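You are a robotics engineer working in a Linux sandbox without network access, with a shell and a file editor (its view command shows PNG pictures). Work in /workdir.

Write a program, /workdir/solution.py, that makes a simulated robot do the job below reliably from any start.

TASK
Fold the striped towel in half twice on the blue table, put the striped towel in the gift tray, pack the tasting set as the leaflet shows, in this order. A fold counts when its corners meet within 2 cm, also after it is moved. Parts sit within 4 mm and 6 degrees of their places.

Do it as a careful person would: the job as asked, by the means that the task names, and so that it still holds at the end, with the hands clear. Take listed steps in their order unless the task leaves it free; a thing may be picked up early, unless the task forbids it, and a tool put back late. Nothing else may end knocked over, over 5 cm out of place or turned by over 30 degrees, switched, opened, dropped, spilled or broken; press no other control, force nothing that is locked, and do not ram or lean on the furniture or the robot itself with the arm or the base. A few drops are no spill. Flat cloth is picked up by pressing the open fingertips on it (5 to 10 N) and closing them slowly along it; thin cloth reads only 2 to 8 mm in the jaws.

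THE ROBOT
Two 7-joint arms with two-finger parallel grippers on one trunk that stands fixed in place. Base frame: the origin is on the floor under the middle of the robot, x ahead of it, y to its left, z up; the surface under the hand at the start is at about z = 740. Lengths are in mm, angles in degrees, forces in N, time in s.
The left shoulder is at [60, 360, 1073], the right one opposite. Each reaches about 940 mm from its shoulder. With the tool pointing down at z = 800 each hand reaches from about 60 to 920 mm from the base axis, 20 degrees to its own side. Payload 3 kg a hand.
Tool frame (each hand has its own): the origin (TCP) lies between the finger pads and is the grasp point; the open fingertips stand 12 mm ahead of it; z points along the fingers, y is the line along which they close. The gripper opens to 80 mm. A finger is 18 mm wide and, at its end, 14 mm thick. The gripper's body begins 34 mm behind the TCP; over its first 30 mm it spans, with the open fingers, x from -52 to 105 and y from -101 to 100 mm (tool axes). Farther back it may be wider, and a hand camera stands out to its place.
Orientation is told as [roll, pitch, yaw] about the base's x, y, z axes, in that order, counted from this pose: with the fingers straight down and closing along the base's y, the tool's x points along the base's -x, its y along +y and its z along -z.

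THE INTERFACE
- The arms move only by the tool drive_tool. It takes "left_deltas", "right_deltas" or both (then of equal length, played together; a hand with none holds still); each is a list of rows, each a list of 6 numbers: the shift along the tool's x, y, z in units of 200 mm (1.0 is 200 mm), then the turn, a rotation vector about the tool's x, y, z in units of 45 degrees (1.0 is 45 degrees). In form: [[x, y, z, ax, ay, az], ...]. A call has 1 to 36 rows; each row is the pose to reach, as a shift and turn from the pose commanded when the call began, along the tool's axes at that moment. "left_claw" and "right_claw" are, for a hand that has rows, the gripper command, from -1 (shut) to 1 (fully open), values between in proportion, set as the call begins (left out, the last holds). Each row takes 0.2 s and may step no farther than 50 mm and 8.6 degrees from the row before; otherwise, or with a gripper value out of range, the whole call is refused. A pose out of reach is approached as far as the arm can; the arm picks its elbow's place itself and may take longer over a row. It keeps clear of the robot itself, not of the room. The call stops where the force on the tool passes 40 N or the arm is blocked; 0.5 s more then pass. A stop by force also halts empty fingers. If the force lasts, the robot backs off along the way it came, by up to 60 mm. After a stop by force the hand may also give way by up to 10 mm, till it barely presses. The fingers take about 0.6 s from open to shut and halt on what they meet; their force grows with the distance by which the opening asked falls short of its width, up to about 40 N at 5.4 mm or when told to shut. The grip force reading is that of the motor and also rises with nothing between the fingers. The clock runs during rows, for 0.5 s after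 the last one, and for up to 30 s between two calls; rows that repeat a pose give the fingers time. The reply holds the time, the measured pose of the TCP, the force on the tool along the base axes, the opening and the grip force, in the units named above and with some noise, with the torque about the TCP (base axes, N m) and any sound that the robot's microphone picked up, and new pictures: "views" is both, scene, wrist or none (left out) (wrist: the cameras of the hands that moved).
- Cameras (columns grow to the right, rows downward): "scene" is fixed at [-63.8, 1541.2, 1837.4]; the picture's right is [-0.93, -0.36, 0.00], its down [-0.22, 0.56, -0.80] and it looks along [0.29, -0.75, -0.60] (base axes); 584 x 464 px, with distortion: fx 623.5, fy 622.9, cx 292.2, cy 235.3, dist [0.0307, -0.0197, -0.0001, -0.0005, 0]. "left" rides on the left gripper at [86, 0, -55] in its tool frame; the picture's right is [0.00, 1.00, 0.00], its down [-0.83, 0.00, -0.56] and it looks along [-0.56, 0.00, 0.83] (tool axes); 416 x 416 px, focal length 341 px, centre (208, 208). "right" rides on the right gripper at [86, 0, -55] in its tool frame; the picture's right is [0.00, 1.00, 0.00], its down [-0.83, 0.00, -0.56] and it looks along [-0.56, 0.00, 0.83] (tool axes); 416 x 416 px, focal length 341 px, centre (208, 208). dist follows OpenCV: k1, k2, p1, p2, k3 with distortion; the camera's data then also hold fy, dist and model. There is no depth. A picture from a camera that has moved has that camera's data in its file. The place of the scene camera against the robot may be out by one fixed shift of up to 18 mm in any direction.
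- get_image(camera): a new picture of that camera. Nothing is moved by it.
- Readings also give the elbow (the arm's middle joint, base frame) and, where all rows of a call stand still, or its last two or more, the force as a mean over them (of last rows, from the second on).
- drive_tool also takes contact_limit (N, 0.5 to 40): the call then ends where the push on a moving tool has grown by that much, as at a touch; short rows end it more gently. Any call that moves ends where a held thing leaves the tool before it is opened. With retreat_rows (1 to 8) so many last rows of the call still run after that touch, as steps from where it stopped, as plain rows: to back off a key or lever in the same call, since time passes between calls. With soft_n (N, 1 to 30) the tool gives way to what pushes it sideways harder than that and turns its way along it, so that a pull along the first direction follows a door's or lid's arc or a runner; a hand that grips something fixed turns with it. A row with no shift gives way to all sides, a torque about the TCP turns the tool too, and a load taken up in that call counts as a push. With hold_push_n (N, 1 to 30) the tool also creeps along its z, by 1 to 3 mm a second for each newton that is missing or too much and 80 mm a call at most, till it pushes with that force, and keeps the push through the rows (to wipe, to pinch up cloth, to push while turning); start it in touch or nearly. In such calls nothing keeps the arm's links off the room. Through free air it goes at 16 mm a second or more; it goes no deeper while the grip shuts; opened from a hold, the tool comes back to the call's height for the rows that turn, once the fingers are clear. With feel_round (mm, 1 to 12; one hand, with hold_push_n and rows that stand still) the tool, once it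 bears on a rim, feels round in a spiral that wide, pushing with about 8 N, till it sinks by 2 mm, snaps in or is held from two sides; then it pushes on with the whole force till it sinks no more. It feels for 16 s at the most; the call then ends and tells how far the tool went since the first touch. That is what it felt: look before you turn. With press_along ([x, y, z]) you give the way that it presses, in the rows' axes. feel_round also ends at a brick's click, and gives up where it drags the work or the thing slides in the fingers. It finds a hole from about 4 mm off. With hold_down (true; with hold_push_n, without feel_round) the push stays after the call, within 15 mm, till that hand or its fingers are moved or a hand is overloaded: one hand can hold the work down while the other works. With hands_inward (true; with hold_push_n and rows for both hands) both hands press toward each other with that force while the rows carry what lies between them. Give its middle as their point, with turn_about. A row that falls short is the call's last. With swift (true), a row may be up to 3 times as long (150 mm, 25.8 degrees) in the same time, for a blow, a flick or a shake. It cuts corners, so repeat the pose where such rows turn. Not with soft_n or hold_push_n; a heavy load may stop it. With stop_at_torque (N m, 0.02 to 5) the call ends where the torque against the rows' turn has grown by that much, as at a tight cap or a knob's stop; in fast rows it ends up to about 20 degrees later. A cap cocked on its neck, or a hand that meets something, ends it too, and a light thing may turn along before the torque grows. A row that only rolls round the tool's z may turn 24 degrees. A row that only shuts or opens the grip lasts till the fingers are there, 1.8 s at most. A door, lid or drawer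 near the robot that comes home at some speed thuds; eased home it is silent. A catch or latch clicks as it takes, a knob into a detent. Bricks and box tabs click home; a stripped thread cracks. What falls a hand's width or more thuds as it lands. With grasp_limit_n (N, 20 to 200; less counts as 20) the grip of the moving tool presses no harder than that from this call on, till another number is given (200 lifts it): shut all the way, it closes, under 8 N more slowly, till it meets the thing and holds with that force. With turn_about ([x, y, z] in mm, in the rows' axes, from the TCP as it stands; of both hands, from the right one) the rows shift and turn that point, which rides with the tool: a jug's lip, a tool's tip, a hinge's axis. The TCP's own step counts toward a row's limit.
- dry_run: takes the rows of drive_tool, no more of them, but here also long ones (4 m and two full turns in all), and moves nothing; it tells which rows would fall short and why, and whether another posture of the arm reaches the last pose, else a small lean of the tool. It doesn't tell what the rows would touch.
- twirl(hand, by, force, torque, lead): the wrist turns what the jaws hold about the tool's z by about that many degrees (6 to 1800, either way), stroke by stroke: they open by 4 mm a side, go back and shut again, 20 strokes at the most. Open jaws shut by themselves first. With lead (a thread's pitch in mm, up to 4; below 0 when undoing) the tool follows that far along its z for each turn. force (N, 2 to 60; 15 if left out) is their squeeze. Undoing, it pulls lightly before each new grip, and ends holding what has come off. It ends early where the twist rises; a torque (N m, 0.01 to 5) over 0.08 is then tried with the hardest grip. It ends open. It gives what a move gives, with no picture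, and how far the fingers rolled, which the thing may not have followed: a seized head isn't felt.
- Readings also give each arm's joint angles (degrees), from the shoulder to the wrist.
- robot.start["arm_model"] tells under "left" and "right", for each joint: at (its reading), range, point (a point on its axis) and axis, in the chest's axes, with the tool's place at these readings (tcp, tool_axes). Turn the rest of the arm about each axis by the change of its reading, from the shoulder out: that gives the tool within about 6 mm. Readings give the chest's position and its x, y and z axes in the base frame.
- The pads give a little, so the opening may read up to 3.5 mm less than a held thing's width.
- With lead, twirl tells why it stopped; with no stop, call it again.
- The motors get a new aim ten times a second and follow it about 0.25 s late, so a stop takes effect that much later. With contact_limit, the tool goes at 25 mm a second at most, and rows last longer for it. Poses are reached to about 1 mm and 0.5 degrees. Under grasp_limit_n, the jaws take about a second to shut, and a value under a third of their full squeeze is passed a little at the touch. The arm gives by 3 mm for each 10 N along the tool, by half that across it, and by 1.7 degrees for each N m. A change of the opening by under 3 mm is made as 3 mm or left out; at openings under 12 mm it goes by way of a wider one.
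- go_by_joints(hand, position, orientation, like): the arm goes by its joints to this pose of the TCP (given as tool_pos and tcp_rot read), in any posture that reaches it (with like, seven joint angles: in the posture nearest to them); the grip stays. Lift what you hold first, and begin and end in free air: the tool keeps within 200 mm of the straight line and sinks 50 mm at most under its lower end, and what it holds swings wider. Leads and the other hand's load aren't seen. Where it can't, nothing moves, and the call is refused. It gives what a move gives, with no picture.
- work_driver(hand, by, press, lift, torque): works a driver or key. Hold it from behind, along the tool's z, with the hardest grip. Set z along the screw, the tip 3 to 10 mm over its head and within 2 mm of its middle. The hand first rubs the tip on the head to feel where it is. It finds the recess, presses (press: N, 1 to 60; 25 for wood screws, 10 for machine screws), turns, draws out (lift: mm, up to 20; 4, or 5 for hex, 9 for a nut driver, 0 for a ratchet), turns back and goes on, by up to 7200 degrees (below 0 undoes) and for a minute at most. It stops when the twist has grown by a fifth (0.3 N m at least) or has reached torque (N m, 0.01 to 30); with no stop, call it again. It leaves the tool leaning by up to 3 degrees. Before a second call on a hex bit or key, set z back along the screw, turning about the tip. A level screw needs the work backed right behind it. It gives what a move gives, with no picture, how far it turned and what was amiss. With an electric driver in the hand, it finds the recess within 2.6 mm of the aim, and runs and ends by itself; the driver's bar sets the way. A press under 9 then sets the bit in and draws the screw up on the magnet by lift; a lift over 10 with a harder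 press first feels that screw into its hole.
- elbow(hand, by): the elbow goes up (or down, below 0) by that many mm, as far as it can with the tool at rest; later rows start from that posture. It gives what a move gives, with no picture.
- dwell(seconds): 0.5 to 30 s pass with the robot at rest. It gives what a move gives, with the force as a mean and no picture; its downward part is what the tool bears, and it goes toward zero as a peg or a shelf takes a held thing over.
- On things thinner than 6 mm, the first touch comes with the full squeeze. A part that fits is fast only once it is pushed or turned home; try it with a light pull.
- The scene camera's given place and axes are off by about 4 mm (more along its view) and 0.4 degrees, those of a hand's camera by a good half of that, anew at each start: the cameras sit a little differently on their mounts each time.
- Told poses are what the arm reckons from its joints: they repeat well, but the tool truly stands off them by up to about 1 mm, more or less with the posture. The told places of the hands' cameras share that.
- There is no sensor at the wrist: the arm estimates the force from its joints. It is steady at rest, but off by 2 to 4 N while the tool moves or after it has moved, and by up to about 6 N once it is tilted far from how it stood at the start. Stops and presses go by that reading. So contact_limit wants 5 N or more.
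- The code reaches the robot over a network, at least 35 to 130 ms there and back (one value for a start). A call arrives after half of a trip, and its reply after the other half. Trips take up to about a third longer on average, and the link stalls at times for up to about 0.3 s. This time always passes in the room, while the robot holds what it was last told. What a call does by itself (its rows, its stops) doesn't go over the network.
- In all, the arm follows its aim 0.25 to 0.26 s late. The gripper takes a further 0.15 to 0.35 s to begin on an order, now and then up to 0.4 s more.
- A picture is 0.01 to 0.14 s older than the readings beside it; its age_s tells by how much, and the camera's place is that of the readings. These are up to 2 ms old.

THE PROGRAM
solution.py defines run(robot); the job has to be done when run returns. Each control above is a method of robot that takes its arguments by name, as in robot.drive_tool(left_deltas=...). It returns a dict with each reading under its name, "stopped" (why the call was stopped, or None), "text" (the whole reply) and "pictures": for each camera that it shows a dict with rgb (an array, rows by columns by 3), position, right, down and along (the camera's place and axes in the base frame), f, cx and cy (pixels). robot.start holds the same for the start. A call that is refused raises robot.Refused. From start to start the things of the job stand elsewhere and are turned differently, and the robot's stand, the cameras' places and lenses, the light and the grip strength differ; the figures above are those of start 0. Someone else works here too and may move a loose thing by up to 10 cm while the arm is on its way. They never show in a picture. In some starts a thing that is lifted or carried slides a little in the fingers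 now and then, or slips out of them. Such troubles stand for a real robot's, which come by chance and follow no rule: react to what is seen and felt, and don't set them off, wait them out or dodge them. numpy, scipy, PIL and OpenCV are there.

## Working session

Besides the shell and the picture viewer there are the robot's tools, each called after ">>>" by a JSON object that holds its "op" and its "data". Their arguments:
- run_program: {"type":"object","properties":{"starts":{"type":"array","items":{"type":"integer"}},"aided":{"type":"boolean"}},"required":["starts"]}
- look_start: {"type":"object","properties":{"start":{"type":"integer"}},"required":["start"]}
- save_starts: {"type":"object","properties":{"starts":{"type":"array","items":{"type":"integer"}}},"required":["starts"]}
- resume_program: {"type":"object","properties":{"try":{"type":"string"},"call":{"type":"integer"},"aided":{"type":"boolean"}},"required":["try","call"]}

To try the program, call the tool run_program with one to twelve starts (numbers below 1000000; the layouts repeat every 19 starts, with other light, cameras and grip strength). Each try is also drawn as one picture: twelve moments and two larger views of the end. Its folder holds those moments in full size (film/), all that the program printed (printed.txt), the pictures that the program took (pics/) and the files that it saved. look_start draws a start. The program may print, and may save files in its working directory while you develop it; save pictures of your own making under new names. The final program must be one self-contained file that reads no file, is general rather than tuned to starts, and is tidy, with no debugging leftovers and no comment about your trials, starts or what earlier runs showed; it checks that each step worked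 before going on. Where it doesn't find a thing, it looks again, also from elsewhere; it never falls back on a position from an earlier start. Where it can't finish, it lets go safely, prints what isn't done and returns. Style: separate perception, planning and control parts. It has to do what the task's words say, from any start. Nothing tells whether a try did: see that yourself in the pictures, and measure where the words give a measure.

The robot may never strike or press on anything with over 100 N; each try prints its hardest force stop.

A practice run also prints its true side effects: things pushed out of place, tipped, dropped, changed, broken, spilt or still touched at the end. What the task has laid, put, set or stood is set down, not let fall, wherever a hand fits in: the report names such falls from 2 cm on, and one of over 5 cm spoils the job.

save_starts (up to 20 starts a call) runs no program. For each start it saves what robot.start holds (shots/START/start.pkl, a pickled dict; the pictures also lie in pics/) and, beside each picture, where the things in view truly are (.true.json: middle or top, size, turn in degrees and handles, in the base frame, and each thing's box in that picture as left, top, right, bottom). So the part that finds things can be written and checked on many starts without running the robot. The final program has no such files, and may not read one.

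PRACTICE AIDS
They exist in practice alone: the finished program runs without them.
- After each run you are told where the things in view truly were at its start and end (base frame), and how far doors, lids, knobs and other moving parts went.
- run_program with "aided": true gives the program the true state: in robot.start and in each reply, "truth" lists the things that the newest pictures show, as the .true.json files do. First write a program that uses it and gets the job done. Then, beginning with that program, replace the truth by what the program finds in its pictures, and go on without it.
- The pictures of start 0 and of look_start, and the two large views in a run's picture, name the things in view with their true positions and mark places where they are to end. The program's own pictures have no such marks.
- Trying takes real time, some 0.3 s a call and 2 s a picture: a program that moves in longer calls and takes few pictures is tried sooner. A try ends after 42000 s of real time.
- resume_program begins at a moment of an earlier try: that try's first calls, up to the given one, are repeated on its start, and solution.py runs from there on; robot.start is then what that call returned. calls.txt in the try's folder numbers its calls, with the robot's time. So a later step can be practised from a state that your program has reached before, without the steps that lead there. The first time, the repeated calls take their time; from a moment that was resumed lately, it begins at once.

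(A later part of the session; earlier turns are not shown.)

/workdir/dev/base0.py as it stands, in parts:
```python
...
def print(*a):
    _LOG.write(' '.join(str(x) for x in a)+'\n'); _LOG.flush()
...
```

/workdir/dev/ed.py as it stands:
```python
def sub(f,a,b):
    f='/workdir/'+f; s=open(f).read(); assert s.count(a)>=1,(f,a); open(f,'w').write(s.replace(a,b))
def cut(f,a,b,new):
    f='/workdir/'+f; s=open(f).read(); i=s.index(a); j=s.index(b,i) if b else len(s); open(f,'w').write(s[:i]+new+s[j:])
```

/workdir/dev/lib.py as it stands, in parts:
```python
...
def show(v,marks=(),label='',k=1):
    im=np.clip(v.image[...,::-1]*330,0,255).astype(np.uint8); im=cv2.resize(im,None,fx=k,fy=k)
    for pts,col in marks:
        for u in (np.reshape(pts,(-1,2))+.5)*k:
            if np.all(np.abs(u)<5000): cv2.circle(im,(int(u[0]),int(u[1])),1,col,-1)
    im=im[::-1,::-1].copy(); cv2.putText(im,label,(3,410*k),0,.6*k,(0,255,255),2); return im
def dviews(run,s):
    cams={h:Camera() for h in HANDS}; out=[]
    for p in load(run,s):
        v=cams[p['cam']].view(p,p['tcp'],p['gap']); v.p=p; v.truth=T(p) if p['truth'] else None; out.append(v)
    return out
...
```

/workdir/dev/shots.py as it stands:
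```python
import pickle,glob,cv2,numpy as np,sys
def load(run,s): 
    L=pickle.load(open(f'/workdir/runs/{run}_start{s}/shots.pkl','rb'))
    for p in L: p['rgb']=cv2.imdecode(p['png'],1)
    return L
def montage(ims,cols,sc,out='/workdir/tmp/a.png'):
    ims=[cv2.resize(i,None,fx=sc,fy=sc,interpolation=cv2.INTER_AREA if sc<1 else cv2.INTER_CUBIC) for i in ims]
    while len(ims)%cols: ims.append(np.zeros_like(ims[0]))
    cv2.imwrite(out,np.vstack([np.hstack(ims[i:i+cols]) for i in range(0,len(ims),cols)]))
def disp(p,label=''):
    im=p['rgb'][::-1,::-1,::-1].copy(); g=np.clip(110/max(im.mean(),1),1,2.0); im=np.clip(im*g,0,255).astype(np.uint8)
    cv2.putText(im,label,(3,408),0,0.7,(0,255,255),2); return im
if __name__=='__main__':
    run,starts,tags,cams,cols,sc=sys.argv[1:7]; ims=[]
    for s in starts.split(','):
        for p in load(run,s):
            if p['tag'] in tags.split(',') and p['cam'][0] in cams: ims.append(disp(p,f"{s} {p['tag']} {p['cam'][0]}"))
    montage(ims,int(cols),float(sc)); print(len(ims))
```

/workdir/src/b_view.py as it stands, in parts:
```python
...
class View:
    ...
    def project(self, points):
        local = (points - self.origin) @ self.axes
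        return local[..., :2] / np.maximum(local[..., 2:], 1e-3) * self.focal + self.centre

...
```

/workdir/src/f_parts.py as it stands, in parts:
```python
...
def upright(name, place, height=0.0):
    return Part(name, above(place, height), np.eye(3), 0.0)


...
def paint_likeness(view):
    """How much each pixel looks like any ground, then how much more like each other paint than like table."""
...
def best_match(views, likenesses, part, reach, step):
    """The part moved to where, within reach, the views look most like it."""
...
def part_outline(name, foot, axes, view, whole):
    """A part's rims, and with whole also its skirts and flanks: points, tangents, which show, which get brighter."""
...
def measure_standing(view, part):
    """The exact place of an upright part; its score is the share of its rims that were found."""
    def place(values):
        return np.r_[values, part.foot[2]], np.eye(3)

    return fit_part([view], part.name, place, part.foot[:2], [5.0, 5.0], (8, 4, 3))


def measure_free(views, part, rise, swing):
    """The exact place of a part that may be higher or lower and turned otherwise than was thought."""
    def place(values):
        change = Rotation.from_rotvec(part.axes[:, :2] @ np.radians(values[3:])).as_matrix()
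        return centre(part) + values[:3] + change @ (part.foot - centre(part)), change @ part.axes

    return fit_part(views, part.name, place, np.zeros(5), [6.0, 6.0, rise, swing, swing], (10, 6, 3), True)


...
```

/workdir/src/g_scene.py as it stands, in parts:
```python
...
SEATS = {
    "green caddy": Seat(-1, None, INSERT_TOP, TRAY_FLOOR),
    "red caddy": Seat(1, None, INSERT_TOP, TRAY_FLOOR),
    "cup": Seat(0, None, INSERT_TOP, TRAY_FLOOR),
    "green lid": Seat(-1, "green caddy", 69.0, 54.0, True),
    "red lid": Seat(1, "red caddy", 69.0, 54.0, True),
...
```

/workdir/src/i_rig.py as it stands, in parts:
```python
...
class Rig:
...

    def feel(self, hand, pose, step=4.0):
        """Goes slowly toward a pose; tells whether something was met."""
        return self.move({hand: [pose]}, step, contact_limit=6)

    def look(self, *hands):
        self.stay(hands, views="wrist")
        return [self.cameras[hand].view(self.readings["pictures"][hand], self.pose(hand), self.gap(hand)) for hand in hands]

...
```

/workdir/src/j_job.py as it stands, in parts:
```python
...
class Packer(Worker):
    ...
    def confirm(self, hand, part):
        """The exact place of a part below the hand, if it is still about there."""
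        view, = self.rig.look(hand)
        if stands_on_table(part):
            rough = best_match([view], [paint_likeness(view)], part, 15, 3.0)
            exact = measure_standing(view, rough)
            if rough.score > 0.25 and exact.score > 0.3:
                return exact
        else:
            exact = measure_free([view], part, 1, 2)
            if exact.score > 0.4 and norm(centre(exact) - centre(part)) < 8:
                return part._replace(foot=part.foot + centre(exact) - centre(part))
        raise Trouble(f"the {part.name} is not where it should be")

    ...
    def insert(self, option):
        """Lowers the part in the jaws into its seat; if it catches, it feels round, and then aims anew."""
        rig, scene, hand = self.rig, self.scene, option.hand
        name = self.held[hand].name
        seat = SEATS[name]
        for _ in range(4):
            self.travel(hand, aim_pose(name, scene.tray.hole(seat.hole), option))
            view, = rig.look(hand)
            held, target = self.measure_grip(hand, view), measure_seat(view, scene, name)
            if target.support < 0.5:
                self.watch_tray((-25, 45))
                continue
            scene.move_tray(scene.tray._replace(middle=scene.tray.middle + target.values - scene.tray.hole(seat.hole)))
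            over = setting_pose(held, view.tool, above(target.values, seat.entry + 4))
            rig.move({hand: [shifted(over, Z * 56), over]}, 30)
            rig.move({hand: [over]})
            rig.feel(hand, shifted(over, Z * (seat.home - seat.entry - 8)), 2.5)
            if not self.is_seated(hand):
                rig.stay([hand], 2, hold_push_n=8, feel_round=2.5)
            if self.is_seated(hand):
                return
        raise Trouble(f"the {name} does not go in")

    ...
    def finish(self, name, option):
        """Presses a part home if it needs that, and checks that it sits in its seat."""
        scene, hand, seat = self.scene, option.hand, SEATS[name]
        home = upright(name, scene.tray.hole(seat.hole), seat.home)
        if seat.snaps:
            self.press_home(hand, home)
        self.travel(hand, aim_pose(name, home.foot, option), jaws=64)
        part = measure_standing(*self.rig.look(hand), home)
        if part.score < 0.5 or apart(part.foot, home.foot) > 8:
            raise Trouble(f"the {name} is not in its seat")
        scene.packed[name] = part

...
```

>>> {"op": "run_program", "data": {"starts": [182,201,179,198,175,194,181,184], "aided": true}}

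```text
start 182: the program ran to its end; ended at 508 s after 240 calls; force stops 0; side effects: none; picture: runs/044_start182/film.png
truly, at the start (base frame, mm): striped towel middle [450.0, 78.0, 741.0], its own corners [[311.0, 282.0, 741.0], [293.0, -112.0, 742.0], [589.0, -126.0, 741.0], [608.0, 268.0, 741.0]], 99% lying open; blue table top [590.0, 60.0, 740.0], turned -90.0 degrees; gift tray top [465.0, -369.0, 745.0], turned 44.0 degrees; gift tray middle [441.0, -345.0, 752.0], turned 44.0 degrees; tea caddy middle [546.0, 452.0, 772.0], turned 1.0 degrees; tea caddy middle [662.0, 378.0, 772.0], turned 50.0 degrees; tasting cup middle [488.0, 353.0, 765.0], turned -84.0 degrees; cup infuser middle [306.0, 402.0, 760.0], turned -2.0 degrees; cup lid middle [645.0, 553.0, 752.0], turned 75.0 degrees; caddy lid middle [389.0, 412.0, 749.0], turned -80.0 degrees; caddy lid middle [394.0, 333.0, 749.0], turned -91.0 degrees; leaflet middle [797.0, 105.0, 873.0], turned -84.0 degrees; samples carton middle [825.0, -380.0, 805.0], turned -93.0 degrees
truly, at the end (base frame, mm): striped towel middle [467.0, -366.0, 749.0], its own corners [[465.0, -244.0, 749.0], [458.0, -249.0, 752.0], [464.0, -246.0, 746.0], [465.0, -246.0, 748.0]], 26% lying open; blue table top [590.0, 60.0, 740.0], turned -90.0 degrees; gift tray top [465.0, -370.0, 745.0], turned 44.0 degrees; gift tray middle [441.0, -346.0, 752.0], turned 44.0 degrees; tea caddy middle [308.0, -302.0, 777.0], turned -51.0 degrees; tea caddy middle [401.0, -210.0, 777.0], turned -41.0 degrees; tasting cup middle [354.0, -256.0, 770.0], turned 162.0 degrees; cup infuser middle [355.0, -256.0, 781.0], turned -89.0 degrees; cup lid middle [355.0, -255.0, 807.0], turned -58.0 degrees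; caddy lid middle [308.0, -302.0, 803.0], turned -19.0 degrees; caddy lid middle [401.0, -210.0, 803.0], turned 165.0 degrees
t160 Trying again: stopped in row 5 (left hand): the held thing left the tool.
t387 Trying again: stopped in row 8 (left hand): the held thing left the tool.

start 201: the program ran to its end; ended at 470 s after 225 calls; force stops 0; side effects: none; picture: runs/044_start201/film.png
truly, at the start (base frame, mm): striped towel middle [450.0, 78.0, 741.0], its own corners [[311.0, 282.0, 741.0], [293.0, -112.0, 742.0], [589.0, -127.0, 741.0], [608.0, 268.0, 741.0]], 99% lying open; blue table top [590.0, 60.0, 740.0], turned -90.0 degrees; gift tray top [464.0, -370.0, 745.0], turned 44.0 degrees; gift tray middle [441.0, -345.0, 752.0], turned 44.0 degrees; tea caddy middle [547.0, 452.0, 772.0], turned 1.0 degrees; tea caddy middle [662.0, 378.0, 772.0], turned 50.0 degrees; tasting cup middle [488.0, 353.0, 765.0], turned -84.0 degrees; cup infuser middle [306.0, 402.0, 760.0], turned -2.0 degrees; cup lid middle [645.0, 552.0, 752.0], turned 75.0 degrees; caddy lid middle [389.0, 412.0, 749.0], turned -80.0 degrees; caddy lid middle [394.0, 333.0, 749.0], turned -91.0 degrees; samples carton middle [825.0, -380.0, 805.0], turned -93.0 degrees
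truly, at the end (base frame, mm): striped towel middle [467.0, -366.0, 749.0], its own corners [[467.0, -245.0, 749.0], [460.0, -250.0, 751.0], [465.0, -246.0, 746.0], [466.0, -246.0, 748.0]], 26% lying open; blue table top [590.0, 60.0, 740.0], turned -90.0 degrees; gift tray top [465.0, -370.0, 745.0], turned 44.0 degrees; gift tray middle [441.0, -346.0, 752.0], turned 44.0 degrees; tea caddy middle [306.0, -301.0, 777.0], turned -69.0 degrees; tea caddy middle [399.0, -210.0, 777.0], turned -41.0 degrees; tasting cup middle [353.0, -255.0, 770.0], turned 163.0 degrees; cup infuser middle [353.0, -255.0, 781.0], turned -99.0 degrees; cup lid middle [353.0, -254.0, 807.0], turned -58.0 degrees; caddy lid middle [306.0, -301.0, 803.0], turned -19.0 degrees; caddy lid middle [399.0, -210.0, 803.0], turned 164.0 degrees
truly, parts that move: gummed tape dispenser power switch turns from 0 (shut) to 70 (open) degrees: 70 at the start, 70 to 70 on the way, 70 at the end
t367 Trying again: the infuser is not where it should be.

start 179: the program ran to its end; ended at 561 s after 293 calls; force stops 0; side effects: none; picture: runs/044_start179/film.png
truly, at the start (base frame, mm): striped towel middle [477.0, 18.0, 741.0], its own corners [[335.0, 219.0, 741.0], [324.0, -175.0, 742.0], [620.0, -184.0, 741.0], [632.0, 211.0, 741.0]], 100% lying open; blue table top [640.0, 10.0, 740.0], turned -90.0 degrees; gift tray top [589.0, -349.0, 745.0], turned 161.0 degrees; gift tray middle [578.0, -381.0, 752.0], turned 161.0 degrees; tea caddy middle [467.0, 522.0, 772.0], turned -82.0 degrees; tea caddy middle [739.0, 451.0, 772.0], turned 6.0 degrees; tasting cup middle [534.0, 423.0, 765.0], turned 84.0 degrees; cup infuser middle [724.0, 305.0, 760.0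], turned 120.0 degrees; cup lid middle [366.0, 265.0, 752.0], turned -17.0 degrees; caddy lid middle [410.0, 359.0, 749.0], turned -104.0 degrees; caddy lid middle [563.0, 264.0, 749.0], turned -72.0 degrees; leaflet middle [864.0, 36.0, 873.0], turned -93.0 degrees; samples carton middle [875.0, -430.0, 805.0], turned -93.0 degrees
truly, at the end (base frame, mm): striped towel middle [595.0, -349.0, 749.0], its own corners [[490.0, -408.0, 748.0], [495.0, -409.0, 753.0], [493.0, -412.0, 746.0], [492.0, -412.0, 748.0]], 26% lying open; blue table top [640.0, 10.0, 740.0], turned -90.0 degrees; gift tray top [589.0, -349.0, 745.0], turned 161.0 degrees; gift tray middle [578.0, -381.0, 752.0], turned 161.0 degrees; tea caddy middle [600.0, -521.0, 777.0], turned 136.0 degrees; tea caddy middle [475.0, -478.0, 777.0], turned -103.0 degrees; tasting cup middle [536.0, -499.0, 770.0], turned -33.0 degrees; cup infuser middle [536.0, -498.0, 781.0], turned 28.0 degrees; cup lid middle [537.0, -498.0, 807.0], turned -133.0 degrees; caddy lid middle [600.0, -521.0, 803.0], turned 124.0 degrees; caddy lid middle [475.0, -478.0, 803.0], turned -165.0 degrees
truly, parts that move: gummed tape dispenser feed button slides from 0 (shut) to 4 (open) mm: -0 at the start, -0 to -0 on the way, -0 at the end
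t180 Trying again: the green caddy is not where it should be.

start 198: the program ran to its end; ended at 560 s after 299 calls; force stops 2, the hardest at 40 N; side effects: none; picture: runs/044_start198/film.png
truly, at the start (base frame, mm): striped towel middle [477.0, 18.0, 741.0], its own corners [[335.0, 219.0, 741.0], [324.0, -175.0, 742.0], [620.0, -184.0, 741.0], [632.0, 211.0, 741.0]], 100% lying open; blue table top [640.0, 10.0, 740.0], turned -90.0 degrees; gift tray top [589.0, -349.0, 745.0], turned 161.0 degrees; gift tray middle [578.0, -381.0, 752.0], turned 161.0 degrees; tea caddy middle [467.0, 522.0, 772.0], turned -82.0 degrees; tea caddy middle [739.0, 451.0, 772.0], turned 6.0 degrees; tasting cup middle [534.0, 423.0, 765.0], turned 84.0 degrees; cup infuser middle [724.0, 305.0, 760.0], turned 120.0 degrees; cup lid middle [366.0, 265.0, 752.0], turned -17.0 degrees; caddy lid middle [410.0, 359.0, 749.0], turned -104.0 degrees; caddy lid middle [563.0, 264.0, 749.0], turned -72.0 degrees; samples carton middle [875.0, -430.0, 805.0], turned -93.0 degrees; leaflet middle [864.0, 36.0, 873.0], turned -93.0 degrees
truly, at the end (base frame, mm): striped towel middle [596.0, -347.0, 749.0], its own corners [[489.0, -406.0, 748.0], [495.0, -407.0, 751.0], [494.0, -410.0, 746.0], [494.0, -410.0, 748.0]], 26% lying open; blue table top [640.0, 10.0, 740.0], turned -90.0 degrees; gift tray top [589.0, -349.0, 745.0], turned 161.0 degrees; gift tray middle [578.0, -381.0, 752.0], turned 161.0 degrees; tea caddy middle [601.0, -521.0, 777.0], turned 139.0 degrees; tea caddy middle [476.0, -478.0, 777.0], turned -104.0 degrees; tasting cup middle [537.0, -499.0, 770.0], turned -33.0 degrees; cup infuser middle [538.0, -499.0, 781.0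], turned 24.0 degrees; cup lid middle [539.0, -498.0, 807.0], turned -132.0 degrees; caddy lid middle [601.0, -521.0, 803.0], turned 134.0 degrees; caddy lid middle [476.0, -478.0, 803.0], turned -165.0 degrees
truly, parts that move: gummed tape dispenser feed button slides from 0 (shut) to 4 (open) mm: -0 at the start, -0 to -0 on the way, -0 at the end
t386 Trying again: stopped in row 7 (left hand): the force on the tool passed its limit at 40 N (the readings are from after the stop).

start 175: the program ran to its end; ended at 692 s after 359 calls; force stops 0; side effects: none; picture: runs/044_start175/film.png
truly, at the start (base frame, mm): striped towel middle [505.0, -68.0, 741.0], its own corners [[346.0, 121.0, 741.0], [368.0, -273.0, 742.0], [664.0, -257.0, 741.0], [643.0, 136.0, 744.0]], 100% lying open; blue table top [690.0, -90.0, 740.0], turned -90.0 degrees; gift tray top [621.0, -470.0, 745.0], turned 68.0 degrees; gift tray middle [590.0, -457.0, 752.0], turned 68.0 degrees; tea caddy middle [648.0, 158.0, 772.0], turned -125.0 degrees; tea caddy middle [740.0, 321.0, 772.0], turned 109.0 degrees; tasting cup middle [838.0, 192.0, 765.0], turned 115.0 degrees; cup infuser middle [656.0, 290.0, 760.0], turned -70.0 degrees; cup lid middle [568.0, 438.0, 752.0], turned -112.0 degrees; caddy lid middle [508.0, 283.0, 749.0], turned -110.0 degrees; caddy lid middle [521.0, 174.0, 749.0], turned -105.0 degrees; leaflet middle [905.0, -94.0, 873.0], turned -90.0 degrees
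truly, at the end (base frame, mm): striped towel middle [621.0, -472.0, 749.0], its own corners [[567.0, -362.0, 750.0], [561.0, -375.0, 752.0], [564.0, -367.0, 746.0], [563.0, -371.0, 748.0]], 26% lying open; gift tray top [623.0, -471.0, 745.0], turned 68.0 degrees; gift tray middle [591.0, -458.0, 752.0], turned 68.0 degrees; tea caddy middle [451.0, -471.0, 777.0], turned -127.0 degrees; tea caddy middle [500.0, -351.0, 777.0], turned 109.0 degrees; tasting cup middle [475.0, -410.0, 770.0], turned 127.0 degrees; cup infuser middle [475.0, -411.0, 781.0], turned -86.0 degrees; cup lid middle [476.0, -411.0, 807.0], turned -146.0 degrees; caddy lid middle [451.0, -471.0, 803.0], turned -130.0 degrees; caddy lid middle [500.0, -351.0, 803.0], turned -127.0 degrees
t498 Trying again: the red lid is not in its seat.
t542 Trying again: the red lid is not in its seat.

start 194: the program ran to its end; ended at 625 s after 337 calls; force stops 0; side effects: none; picture: runs/044_start194/film.png
truly, at the start (base frame, mm): striped towel middle [505.0, -68.0, 741.0], its own corners [[346.0, 121.0, 741.0], [368.0, -273.0, 742.0], [664.0, -257.0, 741.0], [643.0, 136.0, 744.0]], 100% lying open; blue table top [690.0, -90.0, 740.0], turned -90.0 degrees; gift tray top [621.0, -470.0, 745.0], turned 68.0 degrees; gift tray middle [590.0, -457.0, 752.0], turned 68.0 degrees; tea caddy middle [648.0, 158.0, 772.0], turned -125.0 degrees; tea caddy middle [740.0, 321.0, 772.0], turned 109.0 degrees; tasting cup middle [838.0, 192.0, 765.0], turned 115.0 degrees; cup infuser middle [656.0, 290.0, 760.0], turned -70.0 degrees; cup lid middle [568.0, 438.0, 752.0], turned -112.0 degrees; caddy lid middle [508.0, 283.0, 749.0], turned -110.0 degrees; caddy lid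 middle [521.0, 174.0, 749.0], turned -105.0 degrees
truly, at the end (base frame, mm): striped towel middle [627.0, -466.0, 749.0], its own corners [[580.0, -352.0, 750.0], [572.0, -366.0, 752.0], [578.0, -358.0, 746.0], [576.0, -361.0, 748.0]], 26% lying open; blue table top [690.0, -90.0, 740.0], turned -90.0 degrees; gift tray top [622.0, -470.0, 745.0], turned 68.0 degrees; gift tray middle [590.0, -457.0, 752.0], turned 68.0 degrees; tea caddy middle [449.0, -470.0, 777.0], turned -129.0 degrees; tea caddy middle [498.0, -347.0, 777.0], turned 88.0 degrees; tasting cup middle [474.0, -410.0, 770.0], turned 127.0 degrees; cup infuser middle [474.0, -410.0, 781.0], turned -82.0 degrees; cup lid middle [476.0, -410.0, 807.0], turned -144.0 degrees; caddy lid middle [449.0, -470.0, 803.0], turned -131.0 degrees; caddy lid middle [498.0, -347.0, 803.0], turned -108.0 degrees; gummed tape dispenser feed button middle [688.0, 755.0, 885.0], slid to -0.0 (shut 0.0, open 4.0)
truly, parts that move: gummed tape dispenser feed button slides from 0 (shut) to 4 (open) mm: -0 at the start, -0 to -0 on the way, -0 at the end
t452 Trying again: stopped in row 11 (right hand): the held thing left the tool.
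t520 Trying again: stopped in row 8 (left hand): the held thing left the tool.

start 181: the program ran to its end; ended at 557 s after 278 calls; force stops 0; side effects: none; picture: runs/044_start181/film.png
truly, at the start (base frame, mm): striped towel middle [593.0, 26.0, 741.0], its own corners [[461.0, 234.0, 741.0], [430.0, -159.0, 742.0], [725.0, -183.0, 741.0], [757.0, 211.0, 741.0]], 100% lying open; blue table top [690.0, 10.0, 740.0], turned -90.0 degrees; gift tray top [576.0, -385.0, 745.0], turned -63.0 degrees; gift tray middle [607.0, -369.0, 752.0], turned -63.0 degrees; tea caddy middle [883.0, 359.0, 772.0], turned 12.0 degrees; tea caddy middle [644.0, 496.0, 772.0], turned 168.0 degrees; tasting cup middle [769.0, 434.0, 765.0], turned 79.0 degrees; cup infuser middle [404.0, 291.0, 760.0], turned 53.0 degrees; cup lid middle [418.0, 462.0, 752.0], turned -25.0 degrees; caddy lid middle [621.0, 375.0, 749.0], turned -79.0 degrees; caddy lid middle [523.0, 284.0, 749.0], turned -108.0 degrees
truly, at the end (base frame, mm): striped towel middle [572.0, -393.0, 749.0], its own corners [[454.0, -372.0, 749.0], [458.0, -378.0, 753.0], [454.0, -374.0, 746.0], [453.0, -374.0, 748.0]], 25% lying open; blue table top [690.0, 10.0, 740.0], turned -90.0 degrees; gift tray top [577.0, -385.0, 745.0], turned -63.0 degrees; gift tray middle [607.0, -369.0, 752.0], turned -63.0 degrees; tea caddy middle [689.0, -254.0, 777.0], turned -154.0 degrees; tea caddy middle [749.0, -371.0, 777.0], turned 68.0 degrees; tasting cup middle [718.0, -312.0, 770.0], turned -70.0 degrees; cup infuser middle [718.0, -312.0, 781.0], turned -98.0 degrees; cup lid middle [718.0, -313.0, 807.0], turned 156.0 degrees; caddy lid middle [689.0, -254.0, 803.0], turned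 133.0 degrees; caddy lid middle [749.0, -371.0, 803.0], turned 148.0 degrees

start 184: the program ran to its end; ended at 629 s after 320 calls; force stops 0; side effects: none; picture: runs/044_start184/film.png
truly, at the start (base frame, mm): striped towel middle [568.0, -116.0, 741.0], its own corners [[406.0, 70.0, 741.0], [435.0, -323.0, 742.0], [731.0, -302.0, 741.0], [703.0, 91.0, 741.0]], 100% lying open; blue table top [740.0, -140.0, 740.0], turned -90.0 degrees; gift tray top [648.0, -535.0, 745.0], turned -111.0 degrees; gift tray middle [680.0, -547.0, 752.0], turned -111.0 degrees; tea caddy middle [754.0, 178.0, 772.0], turned -64.0 degrees; tasting cup middle [800.0, -34.0, 765.0], turned -99.0 degrees; cup infuser middle [726.0, 319.0, 760.0], turned -164.0 degrees; cup lid middle [571.0, 332.0, 752.0], turned 77.0 degrees; caddy lid middle [479.0, 208.0, 749.0], turned -81.0 degrees; caddy lid middle [513.0, 123.0, 749.0], turned -99.0 degrees; gummed tape dispenser feed button middle [739.0, 705.0, 885.0], slid to -0.0 (shut 0.0, open 4.0); gummed tape dispenser power switch middle [738.0, 790.0, 900.0], turned to 70.0 degrees (shut 0.0, open 70.0)
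truly, at the end (base frame, mm): striped towel middle [635.0, -539.0, 750.0], its own corners [[568.0, -438.0, 749.0], [564.0, -447.0, 752.0], [568.0, -439.0, 746.0], [568.0, -439.0, 748.0]], 25% lying open; blue table top [740.0, -140.0, 740.0], turned -90.0 degrees; gift tray top [649.0, -535.0, 745.0], turned -111.0 degrees; gift tray middle [680.0, -547.0, 752.0], turned -111.0 degrees; tea caddy middle [823.0, -531.0, 777.0], turned -81.0 degrees; tea caddy middle [774.0, -654.0, 777.0], turned 103.0 degrees; tasting cup middle [798.0, -593.0, 770.0], turned -169.0 degrees; cup lid middle [798.0, -591.0, 807.0], turned 4.0 degrees; caddy lid middle [823.0, -531.0, 803.0], turned -164.0 degrees; caddy lid middle [774.0, -654.0, 803.0], turned 106.0 degrees; gummed tape dispenser feed button middle [739.0, 705.0, 885.0], slid to -0.0 (shut 0.0, open 4.0)
truly, parts that move: gummed tape dispenser feed button slides from 0 (shut) to 4 (open) mm: -0 at the start, -0 to -0 on the way, -0 at the end; gummed tape dispenser power switch turns from 0 (shut) to 70 (open) degrees: 70 at the start, 70 to 70 on the way, 70 at the end
```

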